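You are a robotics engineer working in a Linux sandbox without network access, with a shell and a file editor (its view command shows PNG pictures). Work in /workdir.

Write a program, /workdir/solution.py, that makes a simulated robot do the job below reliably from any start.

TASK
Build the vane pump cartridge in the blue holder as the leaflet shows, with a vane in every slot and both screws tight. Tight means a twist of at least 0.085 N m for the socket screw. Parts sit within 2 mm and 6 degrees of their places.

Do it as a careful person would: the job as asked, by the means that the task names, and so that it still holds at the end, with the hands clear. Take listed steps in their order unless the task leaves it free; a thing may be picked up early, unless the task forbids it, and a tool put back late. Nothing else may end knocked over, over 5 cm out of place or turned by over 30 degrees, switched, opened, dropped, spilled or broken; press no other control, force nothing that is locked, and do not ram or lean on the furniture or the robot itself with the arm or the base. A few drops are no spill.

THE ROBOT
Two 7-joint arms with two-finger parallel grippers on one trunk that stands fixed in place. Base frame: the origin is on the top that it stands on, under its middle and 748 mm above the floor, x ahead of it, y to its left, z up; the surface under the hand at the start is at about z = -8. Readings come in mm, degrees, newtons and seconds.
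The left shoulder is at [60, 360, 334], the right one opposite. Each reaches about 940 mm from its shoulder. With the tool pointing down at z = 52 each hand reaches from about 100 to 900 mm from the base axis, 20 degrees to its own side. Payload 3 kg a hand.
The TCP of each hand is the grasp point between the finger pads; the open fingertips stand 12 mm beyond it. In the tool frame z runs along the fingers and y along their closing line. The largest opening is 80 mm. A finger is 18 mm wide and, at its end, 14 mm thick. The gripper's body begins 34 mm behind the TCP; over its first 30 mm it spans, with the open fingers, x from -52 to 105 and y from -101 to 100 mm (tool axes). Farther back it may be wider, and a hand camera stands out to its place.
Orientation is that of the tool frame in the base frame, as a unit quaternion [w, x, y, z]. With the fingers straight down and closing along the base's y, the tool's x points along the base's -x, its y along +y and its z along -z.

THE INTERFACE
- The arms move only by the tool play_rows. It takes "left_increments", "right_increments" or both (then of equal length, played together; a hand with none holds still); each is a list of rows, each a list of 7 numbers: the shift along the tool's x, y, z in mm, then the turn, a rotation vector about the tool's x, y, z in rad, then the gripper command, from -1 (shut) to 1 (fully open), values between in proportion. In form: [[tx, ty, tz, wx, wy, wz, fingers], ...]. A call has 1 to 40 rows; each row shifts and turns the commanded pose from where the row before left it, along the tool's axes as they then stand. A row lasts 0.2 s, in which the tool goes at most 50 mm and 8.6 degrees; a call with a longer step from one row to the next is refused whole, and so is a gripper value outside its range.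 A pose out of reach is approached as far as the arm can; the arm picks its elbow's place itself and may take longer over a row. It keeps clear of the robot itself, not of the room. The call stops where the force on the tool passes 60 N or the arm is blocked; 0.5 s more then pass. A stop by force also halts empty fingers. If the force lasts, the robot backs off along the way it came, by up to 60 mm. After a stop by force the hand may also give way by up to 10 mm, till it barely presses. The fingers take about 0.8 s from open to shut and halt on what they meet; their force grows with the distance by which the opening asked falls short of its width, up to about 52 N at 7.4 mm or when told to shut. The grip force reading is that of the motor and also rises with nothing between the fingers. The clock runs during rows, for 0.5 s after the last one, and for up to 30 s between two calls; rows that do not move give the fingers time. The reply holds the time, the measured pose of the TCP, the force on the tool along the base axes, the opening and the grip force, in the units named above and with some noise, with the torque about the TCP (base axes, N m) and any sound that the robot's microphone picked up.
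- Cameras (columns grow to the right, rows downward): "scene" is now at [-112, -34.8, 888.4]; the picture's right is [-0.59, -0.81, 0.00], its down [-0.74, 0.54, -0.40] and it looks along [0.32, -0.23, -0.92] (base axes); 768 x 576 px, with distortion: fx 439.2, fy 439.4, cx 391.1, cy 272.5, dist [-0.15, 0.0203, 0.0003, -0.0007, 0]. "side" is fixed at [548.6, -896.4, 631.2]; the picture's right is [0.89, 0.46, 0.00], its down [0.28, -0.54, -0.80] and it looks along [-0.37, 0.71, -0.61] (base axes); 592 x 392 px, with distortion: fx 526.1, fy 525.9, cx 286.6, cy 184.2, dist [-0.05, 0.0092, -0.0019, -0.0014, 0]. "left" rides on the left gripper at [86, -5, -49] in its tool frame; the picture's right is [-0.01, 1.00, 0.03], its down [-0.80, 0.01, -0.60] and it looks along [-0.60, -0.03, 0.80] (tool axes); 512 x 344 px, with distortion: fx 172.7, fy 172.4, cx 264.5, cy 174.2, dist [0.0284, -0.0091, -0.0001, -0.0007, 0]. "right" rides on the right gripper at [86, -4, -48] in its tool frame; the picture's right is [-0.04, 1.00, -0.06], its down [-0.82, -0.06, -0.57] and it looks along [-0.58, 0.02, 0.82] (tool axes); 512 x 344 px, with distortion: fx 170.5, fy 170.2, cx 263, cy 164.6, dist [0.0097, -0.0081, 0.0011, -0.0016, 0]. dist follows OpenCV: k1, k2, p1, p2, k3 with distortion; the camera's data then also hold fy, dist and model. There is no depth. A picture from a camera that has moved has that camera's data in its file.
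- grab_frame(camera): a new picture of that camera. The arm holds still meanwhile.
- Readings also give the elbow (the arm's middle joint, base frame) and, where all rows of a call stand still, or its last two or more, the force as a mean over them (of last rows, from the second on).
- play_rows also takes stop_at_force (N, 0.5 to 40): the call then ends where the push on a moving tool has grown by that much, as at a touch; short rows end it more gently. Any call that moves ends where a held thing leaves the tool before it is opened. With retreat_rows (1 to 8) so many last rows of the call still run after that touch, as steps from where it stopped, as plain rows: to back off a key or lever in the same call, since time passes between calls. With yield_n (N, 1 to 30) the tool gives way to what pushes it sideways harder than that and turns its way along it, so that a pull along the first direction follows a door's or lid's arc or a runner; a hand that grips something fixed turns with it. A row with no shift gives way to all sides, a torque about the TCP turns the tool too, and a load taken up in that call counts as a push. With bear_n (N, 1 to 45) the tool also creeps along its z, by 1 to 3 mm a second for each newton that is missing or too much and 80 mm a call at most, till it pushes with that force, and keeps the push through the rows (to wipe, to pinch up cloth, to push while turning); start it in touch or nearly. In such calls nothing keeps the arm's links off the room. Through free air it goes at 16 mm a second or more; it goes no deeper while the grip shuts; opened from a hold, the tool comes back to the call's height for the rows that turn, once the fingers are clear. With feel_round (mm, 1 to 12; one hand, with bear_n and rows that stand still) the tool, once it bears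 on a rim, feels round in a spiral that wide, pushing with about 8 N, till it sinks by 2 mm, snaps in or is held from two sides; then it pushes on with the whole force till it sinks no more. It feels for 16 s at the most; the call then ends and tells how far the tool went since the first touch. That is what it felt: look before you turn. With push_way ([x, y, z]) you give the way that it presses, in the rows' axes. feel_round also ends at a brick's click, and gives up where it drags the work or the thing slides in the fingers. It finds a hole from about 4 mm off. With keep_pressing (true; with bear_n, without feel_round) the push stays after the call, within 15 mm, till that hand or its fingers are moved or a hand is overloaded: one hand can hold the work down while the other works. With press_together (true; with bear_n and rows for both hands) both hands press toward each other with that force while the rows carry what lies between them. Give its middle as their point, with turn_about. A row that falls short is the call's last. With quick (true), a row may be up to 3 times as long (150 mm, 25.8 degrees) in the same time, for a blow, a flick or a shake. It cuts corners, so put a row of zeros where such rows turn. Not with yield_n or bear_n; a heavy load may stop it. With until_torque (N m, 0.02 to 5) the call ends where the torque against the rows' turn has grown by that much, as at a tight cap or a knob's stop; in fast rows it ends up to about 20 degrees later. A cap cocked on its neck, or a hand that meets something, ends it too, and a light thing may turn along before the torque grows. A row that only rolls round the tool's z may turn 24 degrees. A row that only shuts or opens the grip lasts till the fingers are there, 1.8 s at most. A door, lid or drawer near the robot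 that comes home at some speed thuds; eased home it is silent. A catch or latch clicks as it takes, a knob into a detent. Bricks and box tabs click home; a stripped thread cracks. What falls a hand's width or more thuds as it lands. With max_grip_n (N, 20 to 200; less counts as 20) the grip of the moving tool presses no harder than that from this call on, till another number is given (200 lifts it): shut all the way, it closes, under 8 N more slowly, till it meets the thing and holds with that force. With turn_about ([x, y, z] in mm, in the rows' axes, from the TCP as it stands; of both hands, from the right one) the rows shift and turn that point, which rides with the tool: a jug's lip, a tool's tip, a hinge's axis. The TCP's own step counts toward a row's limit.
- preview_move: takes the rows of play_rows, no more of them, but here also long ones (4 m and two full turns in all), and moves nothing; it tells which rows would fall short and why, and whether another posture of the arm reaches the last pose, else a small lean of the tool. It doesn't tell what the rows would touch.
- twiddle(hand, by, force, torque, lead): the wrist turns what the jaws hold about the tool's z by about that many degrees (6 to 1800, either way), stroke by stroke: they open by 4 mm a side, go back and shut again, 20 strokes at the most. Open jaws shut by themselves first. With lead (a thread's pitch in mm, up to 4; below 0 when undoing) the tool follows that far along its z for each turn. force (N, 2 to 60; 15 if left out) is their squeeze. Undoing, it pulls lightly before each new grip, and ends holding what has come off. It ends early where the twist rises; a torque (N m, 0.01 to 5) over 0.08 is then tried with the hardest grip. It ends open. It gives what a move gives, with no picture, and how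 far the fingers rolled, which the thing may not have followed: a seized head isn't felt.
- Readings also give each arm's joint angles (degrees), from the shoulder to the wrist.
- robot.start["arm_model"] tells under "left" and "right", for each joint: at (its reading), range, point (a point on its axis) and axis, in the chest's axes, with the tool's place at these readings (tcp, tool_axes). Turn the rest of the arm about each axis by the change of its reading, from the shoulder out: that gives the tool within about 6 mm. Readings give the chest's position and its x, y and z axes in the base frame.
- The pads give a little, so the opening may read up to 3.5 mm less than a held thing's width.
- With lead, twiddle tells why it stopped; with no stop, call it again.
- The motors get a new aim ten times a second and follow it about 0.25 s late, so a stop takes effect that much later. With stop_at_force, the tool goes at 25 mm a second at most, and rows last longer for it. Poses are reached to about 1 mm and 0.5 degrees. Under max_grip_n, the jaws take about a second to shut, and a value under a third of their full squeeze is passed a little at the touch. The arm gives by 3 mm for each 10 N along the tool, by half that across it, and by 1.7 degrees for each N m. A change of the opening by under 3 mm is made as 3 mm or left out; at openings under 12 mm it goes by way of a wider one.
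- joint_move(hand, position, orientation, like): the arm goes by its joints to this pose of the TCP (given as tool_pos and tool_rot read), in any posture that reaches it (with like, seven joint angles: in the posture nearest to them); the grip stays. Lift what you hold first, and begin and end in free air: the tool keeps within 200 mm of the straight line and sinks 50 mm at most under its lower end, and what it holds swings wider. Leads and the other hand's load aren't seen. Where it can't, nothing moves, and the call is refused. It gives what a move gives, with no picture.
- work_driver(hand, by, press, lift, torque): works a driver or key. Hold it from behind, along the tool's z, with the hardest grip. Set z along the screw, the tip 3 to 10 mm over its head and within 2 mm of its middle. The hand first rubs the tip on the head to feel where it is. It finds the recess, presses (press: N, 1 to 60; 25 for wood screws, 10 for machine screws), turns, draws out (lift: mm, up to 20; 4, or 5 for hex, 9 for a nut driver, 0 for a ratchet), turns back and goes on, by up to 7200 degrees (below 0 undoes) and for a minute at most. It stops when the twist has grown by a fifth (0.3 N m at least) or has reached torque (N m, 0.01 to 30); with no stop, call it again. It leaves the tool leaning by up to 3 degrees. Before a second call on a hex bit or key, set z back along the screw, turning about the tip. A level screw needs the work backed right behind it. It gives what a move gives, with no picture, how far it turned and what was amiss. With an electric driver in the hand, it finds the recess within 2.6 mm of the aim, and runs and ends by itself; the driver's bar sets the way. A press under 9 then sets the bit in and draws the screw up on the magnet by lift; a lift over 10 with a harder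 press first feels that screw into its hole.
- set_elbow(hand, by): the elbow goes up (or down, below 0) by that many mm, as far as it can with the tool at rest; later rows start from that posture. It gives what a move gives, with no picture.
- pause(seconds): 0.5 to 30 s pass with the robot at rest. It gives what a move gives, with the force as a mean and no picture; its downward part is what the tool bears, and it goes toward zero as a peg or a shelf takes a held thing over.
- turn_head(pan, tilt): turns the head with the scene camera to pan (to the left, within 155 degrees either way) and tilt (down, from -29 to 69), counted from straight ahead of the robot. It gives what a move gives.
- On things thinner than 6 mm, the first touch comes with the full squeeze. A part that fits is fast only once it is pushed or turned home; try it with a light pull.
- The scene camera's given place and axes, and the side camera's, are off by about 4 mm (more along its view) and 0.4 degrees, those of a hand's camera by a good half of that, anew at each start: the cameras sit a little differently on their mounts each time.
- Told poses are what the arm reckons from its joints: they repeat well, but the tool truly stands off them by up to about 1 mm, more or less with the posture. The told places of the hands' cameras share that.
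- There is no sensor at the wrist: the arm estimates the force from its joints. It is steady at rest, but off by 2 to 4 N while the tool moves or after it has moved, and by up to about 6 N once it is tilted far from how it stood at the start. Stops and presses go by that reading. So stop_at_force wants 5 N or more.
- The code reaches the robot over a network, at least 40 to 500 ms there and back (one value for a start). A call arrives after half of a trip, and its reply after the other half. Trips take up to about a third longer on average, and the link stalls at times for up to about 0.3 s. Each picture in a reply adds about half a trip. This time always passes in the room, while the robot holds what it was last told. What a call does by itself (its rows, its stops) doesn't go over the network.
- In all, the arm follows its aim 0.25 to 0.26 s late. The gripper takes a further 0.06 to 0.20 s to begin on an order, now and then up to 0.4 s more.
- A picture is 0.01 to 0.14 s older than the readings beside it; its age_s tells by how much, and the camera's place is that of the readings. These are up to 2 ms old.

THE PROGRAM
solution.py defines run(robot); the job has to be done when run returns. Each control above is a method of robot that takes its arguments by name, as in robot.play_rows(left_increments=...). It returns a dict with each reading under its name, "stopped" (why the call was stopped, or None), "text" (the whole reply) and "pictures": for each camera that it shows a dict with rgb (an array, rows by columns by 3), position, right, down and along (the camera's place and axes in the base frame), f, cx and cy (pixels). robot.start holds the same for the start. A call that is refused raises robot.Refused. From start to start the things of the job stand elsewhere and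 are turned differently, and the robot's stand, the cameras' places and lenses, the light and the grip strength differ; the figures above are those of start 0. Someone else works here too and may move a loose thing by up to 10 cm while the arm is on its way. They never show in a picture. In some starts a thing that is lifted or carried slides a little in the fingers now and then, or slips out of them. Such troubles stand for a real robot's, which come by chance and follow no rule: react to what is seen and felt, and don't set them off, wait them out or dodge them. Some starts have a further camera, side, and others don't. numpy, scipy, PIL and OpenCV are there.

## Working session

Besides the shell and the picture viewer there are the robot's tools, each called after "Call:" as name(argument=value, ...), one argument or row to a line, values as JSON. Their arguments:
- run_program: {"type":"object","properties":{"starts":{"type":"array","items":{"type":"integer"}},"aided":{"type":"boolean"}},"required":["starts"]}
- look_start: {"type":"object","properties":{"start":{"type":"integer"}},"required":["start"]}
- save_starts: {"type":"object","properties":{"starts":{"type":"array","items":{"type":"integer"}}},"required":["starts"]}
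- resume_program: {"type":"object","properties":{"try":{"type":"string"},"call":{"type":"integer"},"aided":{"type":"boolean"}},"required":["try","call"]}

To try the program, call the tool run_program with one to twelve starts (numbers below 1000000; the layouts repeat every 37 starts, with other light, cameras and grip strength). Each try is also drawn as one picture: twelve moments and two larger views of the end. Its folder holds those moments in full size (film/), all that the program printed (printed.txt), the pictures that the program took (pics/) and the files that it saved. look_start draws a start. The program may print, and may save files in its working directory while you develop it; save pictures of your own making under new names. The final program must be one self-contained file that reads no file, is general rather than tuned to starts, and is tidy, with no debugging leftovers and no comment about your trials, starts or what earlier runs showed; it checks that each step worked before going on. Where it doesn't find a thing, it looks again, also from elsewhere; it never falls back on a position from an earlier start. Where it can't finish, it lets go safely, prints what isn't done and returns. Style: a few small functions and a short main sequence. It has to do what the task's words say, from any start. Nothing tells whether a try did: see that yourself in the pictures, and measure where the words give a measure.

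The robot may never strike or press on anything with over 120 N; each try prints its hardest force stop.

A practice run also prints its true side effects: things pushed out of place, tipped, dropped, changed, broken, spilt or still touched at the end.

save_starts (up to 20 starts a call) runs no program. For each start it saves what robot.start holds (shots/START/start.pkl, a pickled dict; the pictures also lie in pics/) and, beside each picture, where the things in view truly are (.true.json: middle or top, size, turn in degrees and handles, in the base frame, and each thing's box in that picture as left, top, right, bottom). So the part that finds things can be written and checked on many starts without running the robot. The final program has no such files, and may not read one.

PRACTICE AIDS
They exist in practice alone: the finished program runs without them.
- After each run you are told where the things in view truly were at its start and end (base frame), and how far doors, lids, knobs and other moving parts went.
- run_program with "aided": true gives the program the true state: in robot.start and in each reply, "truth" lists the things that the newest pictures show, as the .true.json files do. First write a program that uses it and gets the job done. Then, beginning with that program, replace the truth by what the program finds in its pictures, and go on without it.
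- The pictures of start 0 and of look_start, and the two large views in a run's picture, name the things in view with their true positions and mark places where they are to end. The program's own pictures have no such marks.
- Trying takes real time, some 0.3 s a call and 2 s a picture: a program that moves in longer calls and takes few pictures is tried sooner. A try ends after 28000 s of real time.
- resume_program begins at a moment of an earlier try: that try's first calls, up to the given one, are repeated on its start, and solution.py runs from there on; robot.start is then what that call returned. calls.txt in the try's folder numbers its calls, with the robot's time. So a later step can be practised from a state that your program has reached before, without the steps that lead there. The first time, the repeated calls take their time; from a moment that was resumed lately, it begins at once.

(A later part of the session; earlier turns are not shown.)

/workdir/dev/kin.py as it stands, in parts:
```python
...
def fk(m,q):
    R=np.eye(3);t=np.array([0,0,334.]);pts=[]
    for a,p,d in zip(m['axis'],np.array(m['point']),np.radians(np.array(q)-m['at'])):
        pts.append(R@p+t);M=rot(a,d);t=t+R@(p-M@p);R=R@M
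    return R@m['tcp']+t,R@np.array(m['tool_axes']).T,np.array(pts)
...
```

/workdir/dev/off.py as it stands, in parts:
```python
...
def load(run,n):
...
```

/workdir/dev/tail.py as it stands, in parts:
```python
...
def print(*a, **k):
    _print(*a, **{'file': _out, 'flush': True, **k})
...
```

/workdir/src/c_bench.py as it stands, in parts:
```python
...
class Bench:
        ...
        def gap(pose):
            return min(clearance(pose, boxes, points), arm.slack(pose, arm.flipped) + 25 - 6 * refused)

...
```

```bash
cd /workdir && sed -n 330,640p src/e_job.py; cat dev/tail.py
```

```text
def place(bench, thing, target):
    """Puts a part that is held into its place, and sees that it is there. On the bare table it may tip or roll."""
    arm, grip = thing.parent, inverse(thing.seat)
    bench.engage(arm, arm.flipped)
    seat = best_seat(bench, thing, target)
    if seat is None:
        raise Trouble(f"the {thing.kind} cannot be put down")
    if target.parent:
        aim(bench, bench.look_at(arm, over_seat(target, seat, grip)), target.parent)
        in_hand(bench, thing)  # DEV
    home, over = seat_pose(target, seat) @ grip, over_seat(target, seat, grip)
    bench.travel(arm, over, over_seat(target, seat, grip, -1))
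    try:
        if not insert(arm, home, target):
            if thing.kind == "port plate" and abs(rise(arm.pose, home) - target.heights[2]) < 3:
                target.parent.seat = target.parent.seat @ frame(yaw=180)  # it rests on the pin: the notch is opposite
            arm.move(over, step=12)
            thing.misfits += 1
            thing.square = thing.misfits % 2 > 0
            raise Trouble(f"the {thing.kind} does not go into its place")
    except Slipped:
        if rise(arm.pose, home) > target.heights[1] + 3:
            raise
        arm.release()
    thing.parent, thing.seat, thing.square, thing.lost_at = target.parent, seat, True, None
    arm.move(over if target.parent else arm.pose @ frame(z=40), step=20)
    if not target.parent:
        thing.lose()
    elif not seated(bench, arm, thing):
        thing.lose()
        raise Trouble(f"the {thing.kind} is not in its place")


def insert(arm, home, target):
    """Lowers the load into its seat and lets go. Tells whether it went in; if not, it is still held."""
    if not target.parent:
        arm.touch(raised(home, -3))
    elif target.parent.kind == "rotor":
        return drop_in(arm, home, target.heights)
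    elif not lower(arm, home, target.heights):
        return False
    elif (arm.load.kind, target.parent.kind) == PRESS_FIT and not press_home(arm, home):
        return False
    arm.release()
    return True


def drop_in(arm, home, heights):
    """Starts a vane in its slot, shifting it about under a light push where it catches, and lets it drop."""
    vane, (_, rim, started), way = arm.load, heights, np.linspace(0, 1, 36) ** 0.5
    shifts = iter(np.diff(polar(2.5 * way, 1080 * way), axis=0))
    hover(arm, raised(home, rim + 2))
    arm.touch(raised(home, started - 2))
    for _ in way[1:]:
        if rise(arm.pose, home) < started:
            print(' down', _, numbers(inverse(home) @ arm.pose)[:4])  # DEV
            arm.release()
            with suppress(Missing):
                arm.grasp(vane, 3)
            break
        push = arm.force[2]
        arm.move(frame(*next(shifts) if push > 4 else (0, 0), max(0.25 * (push - 9), -2)) @ arm.pose)
    return not arm.load


def seated(bench, arm, thing):
    """Checks a round part by sight and a slender one by touch. A vane is out of reach once it has dropped in."""
    if thing.store:
        return thing.parent.kind == "rotor" or feel_top(arm, thing)
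    return refresh(bench.look_at(arm, arm.pose), thing) > 0.4


def aim(bench, view, thing):
    """Corrects a thing's pose, as the camera of the hand at work sees it."""
    if thing.parent or thing.kind == "holder":
        for mark in dict.fromkeys([bench.things["holder"], thing]):
            refresh(view, mark)
    else:
        thing.seat = locate(view, thing.kind, thing.pose)


def press_home(arm, home):
    """Presses ever harder. The arm gives sideways under the load, so each time it is led back over the hole."""
    start = arm.pose
    for force in (12, 19, 26, 33, 40, 45, 45, 45):
        if rise(arm.pose, home) > 0.7:
            back = (start - arm.pose)[:2, 3] + 0.15 * np.array(arm.force[:2])
            arm.move(*[frame(*back) @ arm.pose] * 6, bear_n=force)
            print(' press', force, numbers(inverse(home) @ arm.pose)[:4], arm.force)  # DEV
    return rise(arm.pose, home) < 8


def feel_top(arm, thing):
    """Feels with the shut fingers whether a part stands in its seat. A dowel that stands proud is pushed on."""
    over, top = arm.pose, at_height(arm.pose, thing.points[:, 2].max() + 12)
    press_fit = (thing.kind, thing.parent.kind) == PRESS_FIT
    arm.set_fingers(0)
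    arm.move(raised(top, 18))
    there = arm.touch(raised(top, -6))
    print(' top', rise(arm.pose, top))  # DEV
    if press_fit:
        press_home(arm, raised(top, 0.5))
    proud = rise(arm.pose, top)
    arm.move(raised(over, 20))
    if press_fit and proud > 3:
        thing.seat = raised(thing.seat, proud)
        raise Trouble("a dowel does not go all the way in")
    return there and proud > -8


# ---------------------------------------------------------------- the job

def regroup(bench, troubles):
    """Backs off after trouble and, if something was not where it was thought to be, finds out what has moved."""
    for arm in (bench.left, bench.right):
        if not arm.parked and arm.pose[2, 3] < bench.table + 70:
            arm.move(arm.pose @ frame(z=36), step=12)
    misses = sum(isinstance(trouble, Missing) for trouble in troubles)
    searching = any(thing.lost_at for thing in bench.things.values())
    if isinstance(troubles[-1], Missing) and misses > 2 * searching:
        bench.dead_ends.clear()
        survey(bench, [name for name in ON_TABLE[1:] if not bench.things[name].parent and not bench.things[name].lost_at],
               misses > 1 and not searching)


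def persist(bench, step, *arguments):
    """Does a step, and after trouble tries again."""
    troubles = []
    while len(troubles) < 10 and all(list(map(str, troubles)).count(str(last)) < 4 for last in troubles[-1:]):
        try:
            if troubles:
                regroup(bench, troubles)
            return step(bench, *arguments)
        except (Trouble, bench.robot.Refused) as trouble:
            print(f"trouble: {trouble}")
            troubles.append(trouble)
            mark_state(bench, None)  # DEV
    raise Trouble(troubles[-1])


def install(bench, thing, target):
    if thing.lost_at:
        find_fallen(bench, thing, target)
    if thing.parent is not target.parent or all(distance(thing.seat, seat) > 3 for seat in target.seats):
        take(bench, thing, target)
        place(bench, thing, target)
        mark_state(bench, thing)  # DEV


def roomy_place(bench, vanes, target):
    """The nearest place to which the vane block can slide, by its last vane, so that all vanes can be put in."""
    block, handle = vanes[0].parent, vanes[-1]
    planner, body = Planner(bench, handle, block, *vanes), np.array([[[-70, -33, -10, 70, 33, 40]]])
    others = planner.points[planner.points[:, 2] < bench.table + 32]
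    least = min(clearance(block.pose, body, others) - 1, 10)
    slides = [(0, 0, 0), *product(range(20, 161, 20), range(0, 360, 20), (0, -25, 25, -50, 50))]
    best = Move(np.inf, seat=block.pose)
    for way, heading, turn in sorted(slides, key=lambda slide: slide[0] + abs(slide[2])):
        poses = [frame(*polar(share * way, heading)) @ handle.pose @ frame(yaw=share * turn) @ inverse(handle.seat)
                 for share in (0.25, 0.5, 0.75, 1)]
        effort = (way > 0) * 2 + (way + abs(turn)) / 30
        if effort < best.cost - 3 and all(clearance(pose, body, others) > least for pose in poses):
            costs = [planner.transfer(poses[-1] @ vane.seat, target).cost for vane in vanes]
            if max(costs) + effort < best.cost and planner.transfer(handle.pose, slid(handle, poses[-1])).cost < np.inf:
                best = Move(max(costs) + effort, seat=poses[-1])
    print('roomy', numbers(inverse(block.pose) @ best.seat)[:4].round(), round(best.cost))  # DEV
    return best.seat


def slid(vane, goal):
    return Target(Thing("vane block", goal), [vane.seat], (30, 14))


def slide_block(bench, vane, goal):
    """Slides the vane block over the table, by one of its vanes."""
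    block, seat = vane.parent, vane.seat
    if not fetch(bench, vane, slid(vane, goal), lift=False):
        raise Missing("no hand can slide the vane block")
    arm, hitch = vane.parent, vane.seat @ inverse(seat)
    ends = [arm.pose, at_height(goal @ inverse(hitch), arm.pose[2, 3])]
    with suppress(Slipped):
        arm.move(*arm.path([arm.bearing(pose, arm.flipped) for pose in ends]), stop_at_force=15)
    block.seat = at_height(upright(arm.pose @ hitch), bench.table)
    vane.parent, vane.seat, vane.lost_at = block, seat, None
    arm.release()
    arm.move(raised(arm.pose, 32), step=12)


def fill_slot(bench, vanes, target, start):
    """Puts in the first of these vanes. If need be, their block is slid out first, and back before the last one."""
    vane, handle, block = vanes[0], vanes[-1], bench.things["vane block"]
    if vane.parent is block is handle.parent:
        if vane is handle:
            goal, play = start, 25
        else:
            cramped = Planner(bench, vane).transfer(vane.pose, target).cost > 12
            goal, play = roomy_place(bench, vanes, target) if cramped else block.pose, 5
        if length(numbers(inverse(block.pose) @ goal) * [1, 1, 0, 1.5, 0, 0]) > play:
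            slide_block(bench, handle, goal)
    install(bench, vane, target)


def fill_slots(bench):
    block, slots = bench.things["vane block"], [frame(*polar(14.2, angle), 0, angle) for angle in SLOT_ANGLES]
    target, start = Target(bench.things["rotor"], turns(slots, 180), (48, 24, 21)), block.pose
    vanes = [thing for thing in bench.things.values() if thing.store and thing.store.parent is block]
    vanes = [v for v in vanes if v.parent is not target.parent]; start = bench.first_poses["vane block"][1]  # DEV
    if not vanes: return  # DEV
    handle = min(vanes, key=lambda vane: Planner(bench, vane).transfer(vane.pose, target).cost)
    vanes.sort(key=lambda vane: (vane is handle, -length(vane.pose[:3, 3] - bench.left.shoulder)))
    vanes.sort(key=lambda vane: vane.parent is block)  # DEV
    for done in range(len(vanes)):
        persist(bench, fill_slot, vanes[done:], target, start)


def tighten(bench, screw):
    """Drives a screw home with the key. A key that has tilted in the fingers is put aside and taken anew."""
    key, target = bench.things["key"], Target(screw, turns([frame(z=51)], 15), (26, 13))
    arm = take(bench, key, target)
    seat = best_seat(bench, key, target)
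    aim(bench, bench.look_at(arm, over_seat(target, seat, inverse(key.seat))), screw.parent)
    in_hand(bench, key)  # DEV
    head = screw.pose @ seat @ inverse(upright(key.seat))
    bench.travel(arm, raised(head, 26))
    mark_state(bench, screw)  # DEV
    arm.touch(raised(head, -3), 6)
    start = at_height(head, arm.pose[2, 3] + 7)
    arm.move(start)
    arm.settle(start, 0.5, -key.seat[2, 3])
    try:
        drive(arm, key)
    finally:
        arm.move(at_height(arm.pose, head[2, 3] + 26), step=6)
        mark_state(bench, screw)  # DEV


def drive(arm, key):
    """Works the key till the screw has come to a stop and then holds the torque once more."""
    tip, turned, stopped = frame(0, 0, -HANDLING["key"].height, numbers(key.seat)[3]), 0, False
    for _ in range(12):
        reply = arm.note(arm.robot.work_driver(hand=arm.name, by=7200, press=10, lift=5, torque=0.25))
        print(' driven', numbers(arm.pose))  # DEV
        key.seat = inverse(arm.pose) @ upright(arm.pose) @ tip  # the call leaves the key upright, not the hand
        key.square = key.seat[2, 2] > np.cos(np.radians(4))
        arm.move(upright(arm.pose @ tip) @ inverse(tip))
        if stopped and "twist" in str(reply["stopped"]) and reply["turned"] < 30:
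            return
        turned, stopped = turned + reply["turned"], "twist" in str(reply["stopped"])
        if not stopped and (reply["stopped"] or not key.square):
            break
    raise Trouble(f"a screw is not yet tight after {turned:.0f} degrees more")


def put(bench, names, parent, seats, heights):
    for name in names:
        persist(bench, install, bench.things[name], Target(bench.things[parent], seats, heights))


def tighten_screws(bench):
    for name in SCREWS:
        persist(bench, tighten, bench.things[name])


def clear_hands(bench):
    """Puts down whatever is still held, and lifts both hands away from the work."""
    for thing in [arm.load for arm in (bench.left, bench.right) if arm.load]:
        for target in filter(None, (thing.kind in HANDLING and thing.store, free_spots(bench, thing))):
            with suppress(Trouble, bench.robot.Refused):
                if thing.held:
                    place(bench, thing, target)
    for arm in (bench.left, bench.right):
        with suppress(Trouble):
            persist(bench, Bench.put_away, arm)


DOWELS, SCREWS = ["dowel 1", "dowel 2"], ["screw 2", "screw 1"]
STEPS = [
    ("find the parts", find_everything),
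    ("port plate", put, ["port plate"], "holder", [frame(z=12)], (60, 44, 11, 0)),
    ("dowels", put, DOWELS, "port plate", turns([frame(*hole) for hole in DOWEL_HOLES], 15), (62, 14, 12)),
    ("rotor", put, ["rotor"], "holder", turns([frame(z=26)], 90), (48, 30, 0)),
    ("cam ring", put, ["cam ring"], "port plate", turns([frame(z=14)], 180), (48, 32, 0)),
    ("vanes", fill_slots),
    ("pressure plate", put, ["pressure plate"], "cam ring", turns([frame(z=24)], 180), (24, 8, 0)),
    ("screws", put, SCREWS, "pressure plate", turns([frame(*hole, -33) for hole in SCREW_HOLES], 15), (75, 45, 11)),
    ("tighten the screws", tighten_screws),
    ("put the key back", put, ["key"], "pin block", [frame(PIN_SEATS["key"], 0, 5, 90)], (40, 22, 0)),
]


def run(robot):
    bench = Bench(robot)
    for done, (_, step, *arguments) in enumerate(STEPS):
        if skip(bench, done): continue  # DEV
        try:
            step(bench, *arguments)
        except (Trouble, robot.Refused) as trouble:
            print(f"stopped, as {trouble}; not done: {', '.join(name for name, *_ in STEPS[done:])}")
            break
    clear_hands(bench)


# ================= dev only
import pickle, time, sys, traceback
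np.set_printoptions(suppress=True, precision=1, linewidth=200)
_run = run
T0 = time.time(); LIMIT = 6000; FUSE = []; DROPS = {}; RNG = np.random.default_rng(0)
_grasp = Arm.grasp
def _grasp2(self, thing, *a):
    _grasp(self, thing, *a)
    FUSE.clear()
    name = next(k for k, t in _B[0].things.items() if t is thing)
    if name in DROPS and not any(f.name == 'slide_block' for f in traceback.extract_stack()): FUSE.append(DROPS.pop(name))
Arm.grasp = _grasp2
class _R:
    def __init__(s, r):
        s._r = r; s.start = r.start; s.Refused = r.Refused; s.n = 0; s.log = open('log.txt', 'w'); s.truth = None
    def __getattr__(s, k):
        f = getattr(s._r, k)
        def g(**a):
            s.n += 1
            if time.time() - T0 > LIMIT: raise SystemError('dev time limit')
            key = next((x for x in a if x.endswith('increments')), None); drop = False
            if k == 'play_rows' and FUSE and _B and getattr(_B[0], key.split('_')[0]).load:
                if len(a) > 1: FUSE.clear()
                elif FUSE[0] < len(a[key]):
                    w = getattr(_B[0], key.split('_')[0]).width; i = FUSE.pop(); drop = True
                    a[key] = [row[:6] + [min(1, (w + 14) / 40 - 1) if j >= i else row[6]] for j, row in enumerate((a[key] + [[0] * 7] * 3)[:i + 3])]
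                else: FUSE[0] -= len(a[key])
            r = f(**a)
            if drop: r['stopped'] = 'the held thing left the tool (forced)'
            h = 'left' if 'left_increments' in a or a.get('hand') == 'left' else 'right'
            o = {x: (len(y) if x.endswith('increments') else y) for x, y in a.items()}
            extra = {x: y for x, y in r.items() if not x.startswith(('left_', 'right_', 'chest', 'head', 'pictures', 'text', 'clock', 'truth', 'stops so far', 'stopped in', 'left joints', 'right joints')) and y is not None}
            print(s.n, r.get('clock'), k, o, *[r.get(h + x, '') for x in ('_tool_pos', '_force', '_width', '_joint angles')], extra, r['text'][:300] if k == 'preview_move' else '', file=s.log, flush=True)
            if 'feel_round' in a or k in ('work_driver', 'twiddle'): print('  #%d' % s.n, k, (r['stopped'] or '')[-110:][:60], r.get('turned'))
            for x in r:
                if 'leant' in x or 'passed its limit' in x: print('  #%d HARD' % s.n, x[:50])
            if r.get('heard'): print('  #%d HEARD' % s.n, r['heard'])
            if r.get('truth'): s.truth = r['truth']
            s.last = r
            return r
        return g
_look = Arm.look
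def _look2(self):
    v = _look(self)
    r = self.robot
    pickle.dump(dict(r.last, camera=v.camera, hand=self.pose, width=self.width, things={k: t.pose for k, t in _B[0].things.items()}), open('v%04d.pkl' % r.n, 'wb'))
    print('#%d' % r.n, end='')
    return v
Arm.look = _look2
_B = []
_init = Bench.__init__
def _init2(self, robot):
    if STATE:
        self.robot = robot
        for n in ('left', 'right'):
            a = Arm.__new__(Arm); a.robot = robot; a.name = n; setattr(self, n, a)
    else:
        _init(self, robot)
    _B.append(self)
Bench.__init__ = _init2
def run(robot):
    t = time.process_time()
    r = _R(robot)
    try:
        _run(r)
    except Exception:
        print("EXC", " < ".join(f.name + ":%d" % f.lineno for f in traceback.extract_tb(sys.exc_info()[2])[::-1]), repr(sys.exc_info()[1]))
    print('calls', r.n, 'cpu', round(time.process_time() - t))

STATE = None
def mark_state(b, thing):
    r = b.robot
    names = {id(t): k for k, t in [*b.things.items(), ('left', b.left), ('right', b.right)]}
    arms = {a.name: {k: names.get(id(v)) if k == 'load' else v for k, v in vars(a).items() if k != 'robot'} for a in (b.left, b.right)}
    pickle.dump(dict(arms=arms, bench={k: {x: y for x, y in vars(v).items() if x != 'mask'} if k == 'first_view' else v for k, v in vars(b).items() if k not in ('robot', 'left', 'right', 'things', 'dead_ends')},
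                     things={k: dict({x: y for x, y in vars(t).items() if x != 'store'}, parent=names.get(id(t.parent))) for k, t in b.things.items()}), open('s%04d.pkl' % r.n, 'wb'))
    if r.truth and thing:
        c = thing.pose[:3, 3]; key = thing.kind.split()[0]
        t = min([t for t in r.truth if key in t['name']] or [None], key=lambda t: t and length(t['centre'][:2] - c[:2]))
        if t: print(' TRUE', r.n, np.array(t['centre'][:2]) - c[:2], round(t['foot_top_z'][0] - c[2], 1), t['tilt'])
def skip(b, i):
    if i == 0: return restore(b)
    if i < getattr(b, 'stage', 0): return True
    b.stage = i; mark_state(b, None)
def restore(b):
    if not STATE: return False
    d = pickle.loads(STATE)
    vars(b).update(d['bench'], dead_ends=[], first_view=View.__new__(View)); vars(b.first_view).update(d['bench']['first_view'])
    b.things = {k: Thing(t['kind'], t['seat']) for k, t in d['things'].items()}
    stock(b.things)
    for a in (b.left, b.right): vars(a).update(d['arms'][a.name]); a.load = b.things.get(a.load)
    for k, t in d['things'].items(): vars(b.things[k]).update(t, parent=dict(b.things, left=b.left, right=b.right).get(t['parent']))
    for t in b.things.values():
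        if vars(t).pop('fallen', 0): t.lose()
    b.bases = [ARM_BASE + a.shoulder * [1, 1, 0] for a in (b.left, b.right)]
    b.robot.n = STATE_N
    return True
_print = print
_out = open('out.txt', 'w')
def print(*a, **k):
    _print(*a, **{'file': _out, 'flush': True, **k})
def in_hand(b, thing):
    r = b.robot
    if r.truth:
        c = carry(thing.pose, [0, 0, SHAPES[thing.kind][:, 2].max() / 2]); key = thing.kind.split()[0]
        t = min([t for t in r.truth if key in t['name']] or [None], key=lambda t: t and length(t['centre'] - c))
        if t: print(' INHAND', (np.array(t['centre']) - c) @ thing.parent.pose[:3, :3], t['tilt'])
def fallen(b, thing):
    r = b.robot
    c = carry(thing.pose, [0, 0, thing.shape[:, 2].max() / 2]); key = (FALLS[thing.kind].part if thing.kind in FALLS else thing.kind).split()[0]
    t = min([t for t in r.truth or [] if key in t['name']] or [None], key=lambda t: t and length(t['centre'] - c))
    print('FALLEN', thing.kind, r.n, (numbers(thing.pose)[:4] - [0, 0, b.table, 0]).round(), 'sq' if thing.square else numbers(thing.lean)[4:].round(), *(('err', (t['centre'] - c).round(), t['tilt']) if t else ()))
```

```bash
cd /workdir && ls runs | tail -20; cat dev/kin.py | head -60; cat dev/lg.sh; grep -n "HARD" runs/047_start50/out.txt runs/047_start40/out.txt | head
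```

```text
041_start33
041_start34
041_start4
041_start8
042_start12
043_start12
044_start12
045_start37
045_start41
045_start53
045_start54
045_start59
045_start65
045_start67
045_start70
046_start54
046_start67
047_start40
047_start50
047_start55
from lib0 import *
from scipy.optimize import least_squares
def rot(a,t):
    K=np.array([[0,-a[2],a[1]],[a[2],0,-a[0]],[-a[1],a[0],0]]);return np.eye(3)+np.sin(t)*K+(1-np.cos(t))*K@K
def fk(m,q):
    R=np.eye(3);t=np.array([0,0,334.]);pts=[]
    for a,p,d in zip(m['axis'],np.array(m['point']),np.radians(np.array(q)-m['at'])):
        pts.append(R@p+t);M=rot(a,d);t=t+R@(p-M@p);R=R@M
    return R@m['tcp']+t,R@np.array(m['tool_axes']).T,np.array(pts)
if __name__=='__main__':
    m=pickle.load(open('../shots/0/start.pkl','rb'))['arm_model']['right'];lo,hi=np.array(m['range']).T
    for r in (160,200,250,300,400):
      for z in (20,90,150):
        q=np.array([0,10,0,160,0,15,0.]);print(r,z,end=': ')
        for phi in (180,150,120,90,60,30,0):
            if phi==180:q=np.array([0,10,0,160,180,-15,0.])
            W=np.array([60+r-88*np.cos(np.radians(phi)),-360+88*np.sin(np.radians(phi)),z+207])
            def res(q):
                p,R,pts=fk(m,q);return np.r_[p-[60+r,-360,z],200*(R-DOWN).ravel(),(pts[4]-W)*.3]
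            s=least_squares(res,q,max_nfev=60)
            if s.cost<1:
                q=s.x;mg=np.minimum(q-lo,hi-q)[:6];e=fk(m,q)[2][3]
                print(f'{phi}:[{mg.min():.0f}j{mg.argmin()+1} q5={q[4]:.0f} q7={q[6]:.0f} ez{e[2]:.0f}]',end=' ')
        print()
#!/bin/bash
# lg.sh RUNDIR from to : short call log
awk -v a=$2 -v b=$3 '$1>=a && $1<=b' /workdir/runs/$1*/log.txt | sed -E "s/play_rows //;s/_increments//;s/'//g;s/stopped: stopped in row [0-9]+ \([a-z]+ hand\): //;s/the force on the tool changed by as much.*/FORCE/;s/stop_at_force/saf/;s/; the commanded.*//;s/ +/ /g;s/\{every row.*/ok/" | { [ "$4" = j ] && cat || sed -E 's/\[([-0-9.]+, ){6}[-0-9.]+\] //'; } | cut -c1-${5:-210}
```

```bash
cd /workdir && cat dev/sim.py; cat dev/simall.sh; cat dev/x1.py dev/x2.py; cat dev/t2.py
```

```text
# offline dry run of build() with perfect arms and vision
from off import *
import off,traceback,io,contextlib
G=vars(off)
import os
if 'FLIP' in os.environ: Bench.postures=(lambda f:lambda s:f(s)[:2])(Bench.postures)
def dry(n,verbose=False):
    b=layout(n);st={'routes':0}
    class R:
        Refused=RuntimeError
        def set_elbow(s,**k): return None
        def work_driver(s,**k): return dict(stopped='twist',turned=0)
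    b.robot=R()
    def move(s,*path,**k):
        s.pose=path[-1].copy();s.width=s.hold if s.load else s.opening;return True
    def grasp(s,thing,width):
        if thing.held and thing.parent is s: raise Missing()
        thing.lost_at=None
        s.width=width;s.opening=0;seat=inverse(s.pose)@thing.pose;s.load,s.hold,thing.parent,thing.seat=thing,width,s,seat
    def tp(s,pose,like): s.pose=pose;print('FLIP')
    Arm.move=move;Arm.grasp=grasp;Arm.reaches=lambda s,p:True;Arm.take_posture=tp;Arm.look=lambda s:None
    note=Arm.note;Arm.note=lambda s,r:r
    G.update(locate=lambda v,n,g:g,refresh=lambda v,t:1,which_plate=lambda v,p:'port plate',in_hand=lambda *a:0,mark_state=lambda *a:0,fit=lambda v,e,p,f:(p,1),survey=lambda *a:0,feel_top=lambda *a:1,press_home=lambda *a:1,find_fallen=lambda b,t,g=0:setattr(t,'lost_at',None))
    for a in (b.left,b.right): a.park();a.joints=[0]*7
    b.first_poses={k:(t.kind,t.pose) for k,t in b.things.items()};b.left.robot=b.right.robot=b.robot
    o=io.StringIO();t=time.time()
    with contextlib.redirect_stdout(o):
        try: [f(b,*a) for _,f,*a in STEPS[1:]]
        except Trouble as e: print('FAIL',e)
        except Exception: print('FAIL',traceback.format_exc()[-130:].replace('\n',' '))
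    Arm.note=note
    L=o.getvalue().splitlines()
    if verbose: print('\n'.join(l for l in L if l[0]!=' '))
    seq=''.join(('!'+l.split()[1][:2] if l.endswith('inf False') else 'L' if 'left' in l else 'F' if 'True' in l else 'R') if l.startswith('plan') else '~' if l=='FLIP' else '' for l in L)
    print(n,f'{time.time()-t:.0f}s',seq,'max',max((float(l.split('(')[0].split()[-1]),l.split()[1]) for l in L if l.startswith('plan') and 'inf' not in l),*dict.fromkeys(l for l in L if l.startswith(('FAIL','trouble')) or l.startswith('roomy') and any(c in l.split(']')[0] for c in '123456789')),flush=True)
if __name__=='__main__':
    for n in map(int,sys.argv[1:]): dry(n,len(sys.argv)==2)
#!/bin/bash
cd /workdir/dev
OMP_NUM_THREADS=1 timeout 560 python3 sim.py $(seq 0 18) | cut -c1-170 > /tmp/sim_a.txt &
OMP_NUM_THREADS=1 timeout 560 python3 sim.py $(seq 19 36) | cut -c1-170 > /tmp/sim_b.txt; wait; cat /tmp/sim_a.txt /tmp/sim_b.txt | grep -E "${1:-.}" | head -${2:-12}
LIMIT = 3000
def _run(robot):
    b = Bench(robot); rng = np.random.default_rng(int(abs(robot.start['left_tool_pos'][0]) * 10))
    if not restore(b): find_everything(b); mark_state(b, None)
    T = b.things
    def put(name, parent, seats, *heights):
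        try: persist(b, install, T[name], Target(T[parent], seats, heights))
        except Trouble as e:
            print('GIVEUP', name)
            if T[name].held or not T[name].store: raise
    slots = turns([frame(*polar(14.2, angle), 0, angle) for angle in SLOT_ANGLES], 180)
    tg = Target(T['holder'], [raised(s, 26) for s in slots], (48, 24, 21))
    names = sorted((f'vane {i}' for i in range(1, 9)), key=lambda k: T[k].parent is T['vane block'] and Planner(b, T[k]).transfer(T[k].pose, tg).cost)[:3]
    for k in [*names, 'dowel 2', 'pressure plate', 'screw 1', 'key']:
        if not T[k].lost_at and not T[k].held: DROPS[k] = int(rng.integers(6, 13))
    put("port plate", "holder", [frame(z=12)], 60, 44, 11, 0)
    for name in ("dowel 1", "dowel 2"):
        put(name, "port plate", turns([frame(*hole) for hole in DOWEL_HOLES], 15), 62, 14, 12)
    put("rotor", "holder", turns([frame(z=26)], 90), 48, 30, 0)
    put("cam ring", "port plate", turns([frame(z=14)], 180), 48, 32, 0)
    for k in names: put(k, 'rotor', slots, 48, 24, 21)
    put("pressure plate", "cam ring", turns([frame(z=24)], 180), 24, 8, 0)
    put("screw 1", "pressure plate", turns([frame(*hole, -33) for hole in SCREW_HOLES], 15), 75, 45, 11)
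    def wave(b):
        t = Target(T['screw 1'], turns([frame(z=51)], 15), (26, 13)); arm = take(b, T['key'], t)
        b.travel(arm, raised(T['screw 1'].pose @ best_seat(b, T['key'], t) @ inverse(T['key'].seat), 26)); arm.look(); in_hand(b, T['key'])
    persist(b, wave)
    put("key", "pin block", [frame(PIN_SEATS["key"], 0, 5, 90)], 40, 22, 0)
    clear_hands(b)
LIMIT = 3000
def _run(robot):
    b = Bench(robot); rng = np.random.default_rng(int(abs(robot.start['left_tool_pos'][0]) * 10))
    if not restore(b): find_everything(b); mark_state(b, None)
    T = b.things
    def stand(b, t):
        R, h, _ = ROUNDS[t.kind]; spots = free_spots(b, t)
        up = frame(z=R, pitch=86) @ frame(z=-h / 2)
        tg = spots._replace(seats=[s @ up for s in spots.seats])
        fetch(b, t, tg, [frame(0, 0, h + 0.6, yaw, -25) @ frame(z=4.5) for yaw in range(0, 360, 15)]) and place(b, t, tg)
    for i, (name, step, *a) in enumerate(STEPS):
        if name in ROUNDS and i >= getattr(b, 'stage', 0):
            if i > getattr(b, 'stage', 0): b.stage = i; persist(b, stand, T[name]); mark_state(b, None)
            try: step(b, *a)
            except Trouble as e: print('GIVEUP', e); break
    clear_hands(b)
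exec(open('/workdir/dev/off.py').read())
b=load('045_start41',165);T=b.things;r=T['rotor'];t=time.time()
tg=Target(T['holder'],turns([frame(z=26)], 90),(48,30,0))
g=any_grips(r);m=Planner(b,r).transfer(r.pose,stopovers(b,r,tg),g);print(len(g),m.cost,m.arm and (m.arm.name,numbers(m.grip)),time.time()-t)
for k in ROUNDS:
    r=T[k];r.parent=None;R,h,_=ROUNDS[k];r.seat=frame(330,100,b.table,30);r.lean=frame(z=R,pitch=89)@frame(z=-h/2);t=time.time()
    s=stopovers(b,r,tg);s=s._replace(seats=[x@laid_flat(r) for x in s.seats])
    g=any_grips(r);m=Planner(b,r).transfer(r.pose,s,g);print(k,len(g),m.cost,m.arm and (m.arm.name,numbers(m.grip),numbers(m.seat@m.grip)),time.time()-t);r.lose()
```

```bash
cd /workdir && grep -n -E "418|41[0-9]\.[0-9]" runs/047_start50/log.txt | head -3 | cut -c1-500; echo; grep -n "passed\|blocked" runs/047_start50/log.txt | head -3 | cut -c1-500;  echo; grep -n "passed\|blocked" runs/047_start40/log.txt | head -3 | cut -c1-500; cat dev/off.py
```

```text
51:51 84.0 play_rows {'left_increments': 22} [334.9, 137.7, 58.1] [7.7, 3.4, -9.5] 59.4 [128.7, -44.7, -122.2, 151.7, 29.9, 36.1, -28.9] {'stopped': 'stopped in row 22 (left hand): the force on the tool passed its limit at 418 N (the readings are from after the stop); the commanded pose is now the measured one'} 

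51:51 84.0 play_rows {'left_increments': 22} [334.9, 137.7, 58.1] [7.7, 3.4, -9.5] 59.4 [128.7, -44.7, -122.2, 151.7, 29.9, 36.1, -28.9] {'stopped': 'stopped in row 22 (left hand): the force on the tool passed its limit at 418 N (the readings are from after the stop); the commanded pose is now the measured one'} 
52:52 84.6 play_rows {'left_increments': 4} [333.8, 136.6, 59.8] [0.9, -3.3, 1.9] 59.4 [128.8, -45.0, -122.5, 151.3, 29.5, 37.3, -29.8] {'stopped': 'stopped in row 1 (left hand): the force on the tool passed its limit at 197 N (the readings are from after the stop); the commanded pose is now the measured one'} 
54:54 85.8 play_rows {'left_increments': 22} [334.4, 136.2, 59.4] [1.9, -1.2, 0.0] 59.4 [129.0, -45.1, -122.5, 151.2, 29.3, 37.3, -29.8] {'stopped': 'stopped in row 1 (left hand): the force on the tool passed its limit at 60 N (the readings are from after the stop); the commanded pose is now the measured one'} 

223:223 379.1 play_rows {'right_increments': 39} [422.3, -446.2, 98.2] [3.4, -4.9, 3.2] 35.6 [-102.4, 78.9, 60.8, 121.7, -6.2, 85.0, -43.7] {'stopped': 'stopped in row 38 (right hand): the force on the tool passed its limit at 87 N (the readings are from after the stop); the commanded pose is now the measured one'} 
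# offline: load src + a saved state
import glob,pickle,sys,json,time
exec(''.join(open(f).read() for f in sorted(glob.glob('/workdir/src/[a-z]_*.py'))))
np.set_printoptions(suppress=True,precision=1,linewidth=170)
class Mock:
    Refused=RuntimeError
    def __init__(s,n): s.start=pickle.load(open(f'/workdir/shots/{n%37}/start.pkl','rb'))
def load(run,n):
    f=glob.glob(f'/workdir/runs/{run}*/s{n:04d}.pkl')[0]
    b=Bench(Mock(int(f.split('start')[1].split('/')[0])));d=pickle.load(open(f,'rb'))
    vars(b).update(d['bench'],first_view=View.__new__(View));vars(b.first_view).update(d['bench'].get('first_view',{}))
    for a in (b.left,b.right): vars(a).update(d['arms'][a.name])
    b.things={k:Thing(t['kind'],t['seat']) for k,t in d['things'].items()}
    stock(b.things)
    for k,t in d['things'].items(): vars(b.things[k]).update(t,parent=dict(b.things,left=b.left,right=b.right).get(t['parent']))
    for t in b.things.values():
        if vars(t).pop('fallen', 0): t.lose()
    for a in (b.left,b.right): a.load=b.things.get(a.load)
    return b
TN={'port plate':'notched port plate','pressure plate':'hubbed pressure plate','cam ring':'cam ring','rotor':'slotted rotor'}
def layout(n):
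    b=Bench(Mock(n));lf,found=pickle.load(open(f'/workdir/shots/{n}/coarse.pkl','rb'));T=json.load(open(f'/workdir/shots/{n}/all.json'))
    b.table=z=[t for t in T if t['name']=='cam ring'][0]['foot_top_z'][0]
    if lf:
        leaflet,width=lf;b.leaflet_foot=leaflet;b.leaflet = carry(leaflet, [width * ([u, 0, 0] + v * LEAFLET_UP) for u in np.linspace(-0.52, 0.52, 22) for v in np.linspace(0, 1.03, 16)])
    th=b.things
    for k,P in found.items(): th[k]=Thing(k,at_height(P,z))
    for k,v in TN.items():
        t=[t for t in T if t['name']==v][0];th[k].seat=frame(*t['centre'][:2],z,t['yaw'])
    V=[t for t in T if t['name']=='vane']
    if len(V)==8: th['vane block'].seat=frame(*np.mean([t['centre'][:2] for t in V],0),z,V[0]['yaw']-90)
    D=np.mean([t['centre'][:2] for t in T if t['name']=='dowel pin'],0);S=np.mean([t['centre'][:2] for t in T if t['name']=='socket screw'],0)
    u=unit(S-D)
    if (th['pin block'].seat[:2,0]@u)<0: th['pin block'].seat=th['pin block'].seat@frame(yaw=180)
    stock(th)
    return b
def LV(f):
    r=pickle.load(open(f,'rb'));p=list(r['pictures'].values())[0];v=View(p);v.rgb=p['rgb'];v.r=r;v.camera=r['camera'];v.hand=r['hand'];v.width=r['width'];return v
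```

```bash
cd /workdir && dev/lg.sh 047_start50 1 53 j 200 | grep -v "preview\|grab" | tail -22; cat > dev/t4.py <<'E'
import pickle,numpy as np
np.set_printoptions(suppress=True,precision=1,linewidth=170)
from kin import fk
for n,arm,q in ((13,'left',[128.7, -44.7, -122.2, 151.7, 29.9, 36.1, -28.9]),(3,'right',[-102.4, 78.9, 60.8, 121.7, -6.2, 85.0, -43.7])):
    m=pickle.load(open(f'../shots/{n}/start.pkl','rb'))['arm_model'][arm]
    p,R,pts=fk(m,q);print(p,R.round(2).tolist());print(pts);print(m['range'])
E
cd dev; python3 t4.py; cat ../runs/047_start50/out.txt | head -20 | cut -c1-250
```

```text
19 35.0 {left: 21} [248.0, 89.3, 399.6] [1.9, -1.0, 0.4] 79.9 [37.6, -43.7, 14.0, 146.6, 9.8, 76.2, 45.8] {} 
20 38.1 {left: 12} [331.2, 329.3, 621.5] [2.1, -0.6, 0.7] 79.9 [33.2, -44.0, -12.7, 112.4, -9.5, 110.7, 20.2] {} 
21 40.1 {right: 7} [380.6, -299.6, 399.4] [-0.7, 0.4, -0.9] 79.9 [2.2, -43.1, 6.7, 147.1, 4.7, 75.9, 6.0] {} 
23 44.9 {right: 21} [315.1, 26.8, 154.5] [-0.6, 0.7, 0.6] 0.0 [28.6, 4.1, 27.5, 144.5, -3.5, 31.7, -15.9] {} 
24 46.1 {right: 3} [315.1, 26.8, 154.4] [-0.5, 0.7, 0.6] 0.0 [28.6, 4.2, 27.5, 144.5, -3.5, 31.7, -15.9] {} 
27 48.0 {right: 6} [309.1, 3.3, 79.2] [-0.2, -0.3, -0.7] 40.0 [30.6, 14.3, 22.0, 147.9, -15.9, 19.6, -8.0] {} 
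28 49.1 {right: 3} [309.1, 3.2, 79.4] [-0.2, -0.3, -0.7] 40.0 [30.5, 14.2, 22.1, 147.9, -15.9, 19.6, -8.0] {} 
31 50.7 {right: 3} [320.3, 46.1, 78.8] [-0.4, 0.4, -1.9] 79.9 [33.5, 19.0, 21.4, 139.9, -17.3, 23.3, -5.3] {} 
32 51.9 {right: 3} [320.4, 45.9, 78.8] [-0.4, 0.4, -1.8] 79.9 [33.4, 19.0, 21.3, 140.0, -17.3, 23.2, -5.3] {} 
35 58.4 {right: 24} [377.6, -298.6, 400.3] [0.3, 1.5, -0.5] 79.9 [2.8, -43.9, 6.5, 147.5, 4.4, 75.9, 6.6] {} 
36 60.3 {right: 6} [329.9, -331.0, 620.6] [-1.1, -0.8, 0.4] 79.9 [1.8, -42.5, 2.0, 113.2, 1.7, 109.2, 3.9] {} 
37 63.1 {left: 11} [251.2, 88.8, 400.2] [0.6, 0.6, 1.7] 79.9 [38.0, -43.0, 13.4, 146.2, 9.4, 76.2, 45.9] {} 
39 69.8 {left: 30} [293.7, 91.7, 37.5] [2.7, 1.1, 1.2] 72.0 [159.3, -28.8, -123.2, 161.5, 21.3, 3.2, -114.0] {} 
40 70.9 set_elbow {hand: left, by: 200} [293.8, 91.9, 37.3] [2.7, 0.2, -0.2] 72.0 [163.4, -26.7, -123.5, 160.0, 37.4, 4.8, -126.0] {left hand out of reach, approached as far as the arm can: row 1} 
43 72.7 {left: 5} [320.5, 129.8, 37.0] [2.6, 0.5, 1.2] 72.0 [157.9, -24.2, -126.0, 160.0, 35.3, 9.6, -130.6] {} 
44 73.7 set_elbow {hand: left, by: 200} [320.5, 129.9, 37.1] [2.7, -1.0, 1.6] 72.0 [163.2, -21.9, -129.2, 158.9, 44.6, 11.6, -137.4] {left hand out of reach, approached as far as the arm can: row 1} 
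46 74.9 {left: 3} [317.4, 126.0, 24.9] [1.2, 0.5, 2.1] 72.0 [163.6, -26.2, -129.8, 158.7, 40.9, 7.8, -135.1] {} 
47 76.5 {left: 5, saf: 10} [314.0, 121.8, 12.8] [1.2, 1.0, 1.9] 72.0 [163.7, -30.4, -131.0, 158.6, 34.8, 4.2, -131.1] {} 
48 78.0 {left: 3} [314.1, 121.0, 12.8] [0.2, -0.3, 1.6] 59.4 [163.9, -30.4, -131.0, 158.5, 34.9, 4.1, -131.1] {} 
49 79.2 {left: 3} [320.5, 131.5, 41.1] [0.8, -0.8, -2.4] 59.4 [156.6, -23.1, -124.7, 160.4, 35.4, 10.4, -130.5] {} 
51 84.0 {left: 22} [334.9, 137.7, 58.1] [7.7, 3.4, -9.5] 59.4 [128.7, -44.7, -122.2, 151.7, 29.9, 36.1, -28.9] {the force on the tool passed its limit at 418 N (the readings are from after the stop)
52 84.6 {left: 4} [333.8, 136.6, 59.8] [0.9, -3.3, 1.9] 59.4 [128.8, -45.0, -122.5, 151.3, 29.5, 37.3, -29.8] {the force on the tool passed its limit at 197 N (the readings are from after the stop)
[335.4 137.6  58.5] [[-0.88, -0.12, -0.47], [0.31, 0.59, -0.74], [0.37, -0.8, -0.48]]
[[ 60.  360.  334. ]
 [ 60.  360.  334. ]
 [198.9 533.5 558.6]
 [273.  514.2 527.7]
 [370.1 290.6 219.8]
 [370.1 290.6 219.8]
 [382.1 212.  106.3]]
[[-164.0, 164.0], [-99.0, 99.0], [-164.0, 164.0], [6.0, 174.0], [-164.0, 164.0], [-33.0, 179.0], [-209.0, 119.0]]
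[ 422.4 -446.3   98. ] [[-0.94, -0.23, -0.24], [-0.24, -0.01, 0.97], [-0.23, 0.97, -0.05]]
[[  60.  -360.   334. ]
 [  60.  -360.   334. ]
 [  -6.6 -662.9  394.8]
 [  62.  -686.   355.3]
 [ 397.8 -663.1  152.7]
 [ 397.8 -663.1  152.7]
 [ 446.4 -543.3  102.9]]
[[-164.0, 164.0], [-99.0, 99.0], [-164.0, 164.0], [6.0, 174.0], [-164.0, 164.0], [-33.0, 179.0], [-209.0, 119.0]]
survey {'holde': (0.5, 300, -12, -89), 'vane ': (0.76, 192, -178, -55), 'pin b': (0.54, 408, -212, -103), 'port ': (0.68, 310, 122, -65), 'press': (0.54, 444, 78, 54), 'cam r': (0.53, 182, 4, -50), 'rotor': (0.77, 52, 102, 20)}
#9#13#17calib left False [303.8 -16.3  -6.5 -89.7] [-1.7  1.2 -0.9 -0.1  0.2 -0. ] 0.73
#25#29#33calib right False [303.  -15.2  -6.1 -89.7] [-0.3  2.5  3.  -0.1  0.4  0.2] 0.72
plan port plate 2.0 ('left', False, [-1.0, 2.0, -60.0, -25.0])
#41 locate port plate 0.76 0.73 moved [-0.7  0.2  0.  -0.3]
 bore 0.85 0.15
 held 59.4 [ 0.1  0.   0.2 -0. ]
trouble: the left hand was stopped on its way to [327. 135.  51.]
trouble: the left hand was stopped on its way to [250.  90. 400.]
survey {'vane ': (0.76, 194, -180, -55), 'pin b': (0.53, 412, -214, -103), 'press': (0.53, 448, 74, 54), 'cam r': (0.52, 186, 2, -50), 'rotor': (0.69, 54, 100, 20)}
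survey {'vane ': (0.76, 196, -182, -55), 'pin b': (0.53, 412, -214, -103), 'press': (0.53, 448, 74, 54), 'cam r': (0.53, 186, 0, -50), 'rotor': (0.73, 56, 98, 20)}
survey {'vane ': (0.77, 192, -180, -55), 'pin b': (0.55, 408, -216, -103), 'press': (0.55, 444, 76, 54), 'cam r': (0.54, 182, 2, -50), 'rotor': (0.77, 52, 100, 20)}
#69survey {'vane ': (0.77, 192, -180, -55), 'pin b': (0.55, 408, -216, -103), 'press': (0.55, 444, 76, 54), 'cam r': (0.54, 182, 2, -50), 'rotor': (0.77, 52, 100, 20)}
#72survey {'vane ': (0.77, 192, -180, -55), 'pin b': (0.69, 414, -222, -103), 'press': (0.55, 444, 76, 54), 'cam r': (0.54, 182, 2, -50), 'rotor': (0.77, 52, 100, 20)}
#76survey {'vane ': (0.77, 192, -180, -55), 'pin b': (0.69, 414, -222, -103), 'press': (0.55, 444, 76, 54), 'cam r': (0.57, 184, 0, -50), 'rotor': (0.77, 52, 100, 20)}
#79survey {'vane ': (0.8, 194, -184, -55), 'pin b': (0.69, 414, -222, -103), 'press': (0.55, 444, 76, 54), 'cam r': (0.57, 184, 0, -50), 'rotor': (0.77, 52, 100, 20)}
plan port plate 1.6 ('left', False, [1.0, 1.0, -135.0, -25.0])
  #85 HEARD thud
#87EXC aim:1469 < stands_as_known:1254 < fetch:1241 < stand:1818 < persist:1527 < _run:1821 < run:1761 AttributeError("'Arm' object has no attribute 'parent'")
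calls 87 cpu 29
```

```bash
cd /workdir
cat dev/ed.py; python3 - <<'E'
import json,numpy as np
P={}
for n in range(37):
    for t in json.load(open(f'/workdir/shots/{n}/all.json')):
        if 'centre' in t: P.setdefault(t['name'],[]).append(t['centre'][:2])
for k,v in P.items(): print(k,len(v),np.min(v,0).round(),np.max(v,0).round())
E
```

```text
def edit(p,*pairs):
    p='/workdir/'+p;s=open(p).read()
    for a,b in pairs:
        if isinstance(a,tuple):
            i=s.index(a[0]);j=s.index(a[1],i) if a[1] else len(s);s=s[:i]+b+s[j:]
        else:
            assert a in s,a
            s=s.replace(a,b)
    open(p,'w').write(s)
notched port plate 37 [  58. -403.] [457. 318.]
slotted rotor 37 [   6. -268.] [420. 232.]
cam ring 37 [ -86. -271.] [421. 347.]
hubbed pressure plate 37 [  30. -262.] [459. 367.]
vane 263 [  64. -506.] [521. -76.]
dowel pin 72 [ 272. -359.] [513. -56.]
socket screw 74 [ 305. -421.] [ 555. -120.]
leaflet 7 [ 433. -215.] [637. 107.]
marking blue bottle 2 [ 668. -580.] [ 745. -468.]
t-handle hex key 8 [ 313. -435.] [ 570. -184.]
pin block 5 [ 311. -371.] [ 499. -152.]
vane block 2 [ 164. -209.] [ 240. -208.]
```

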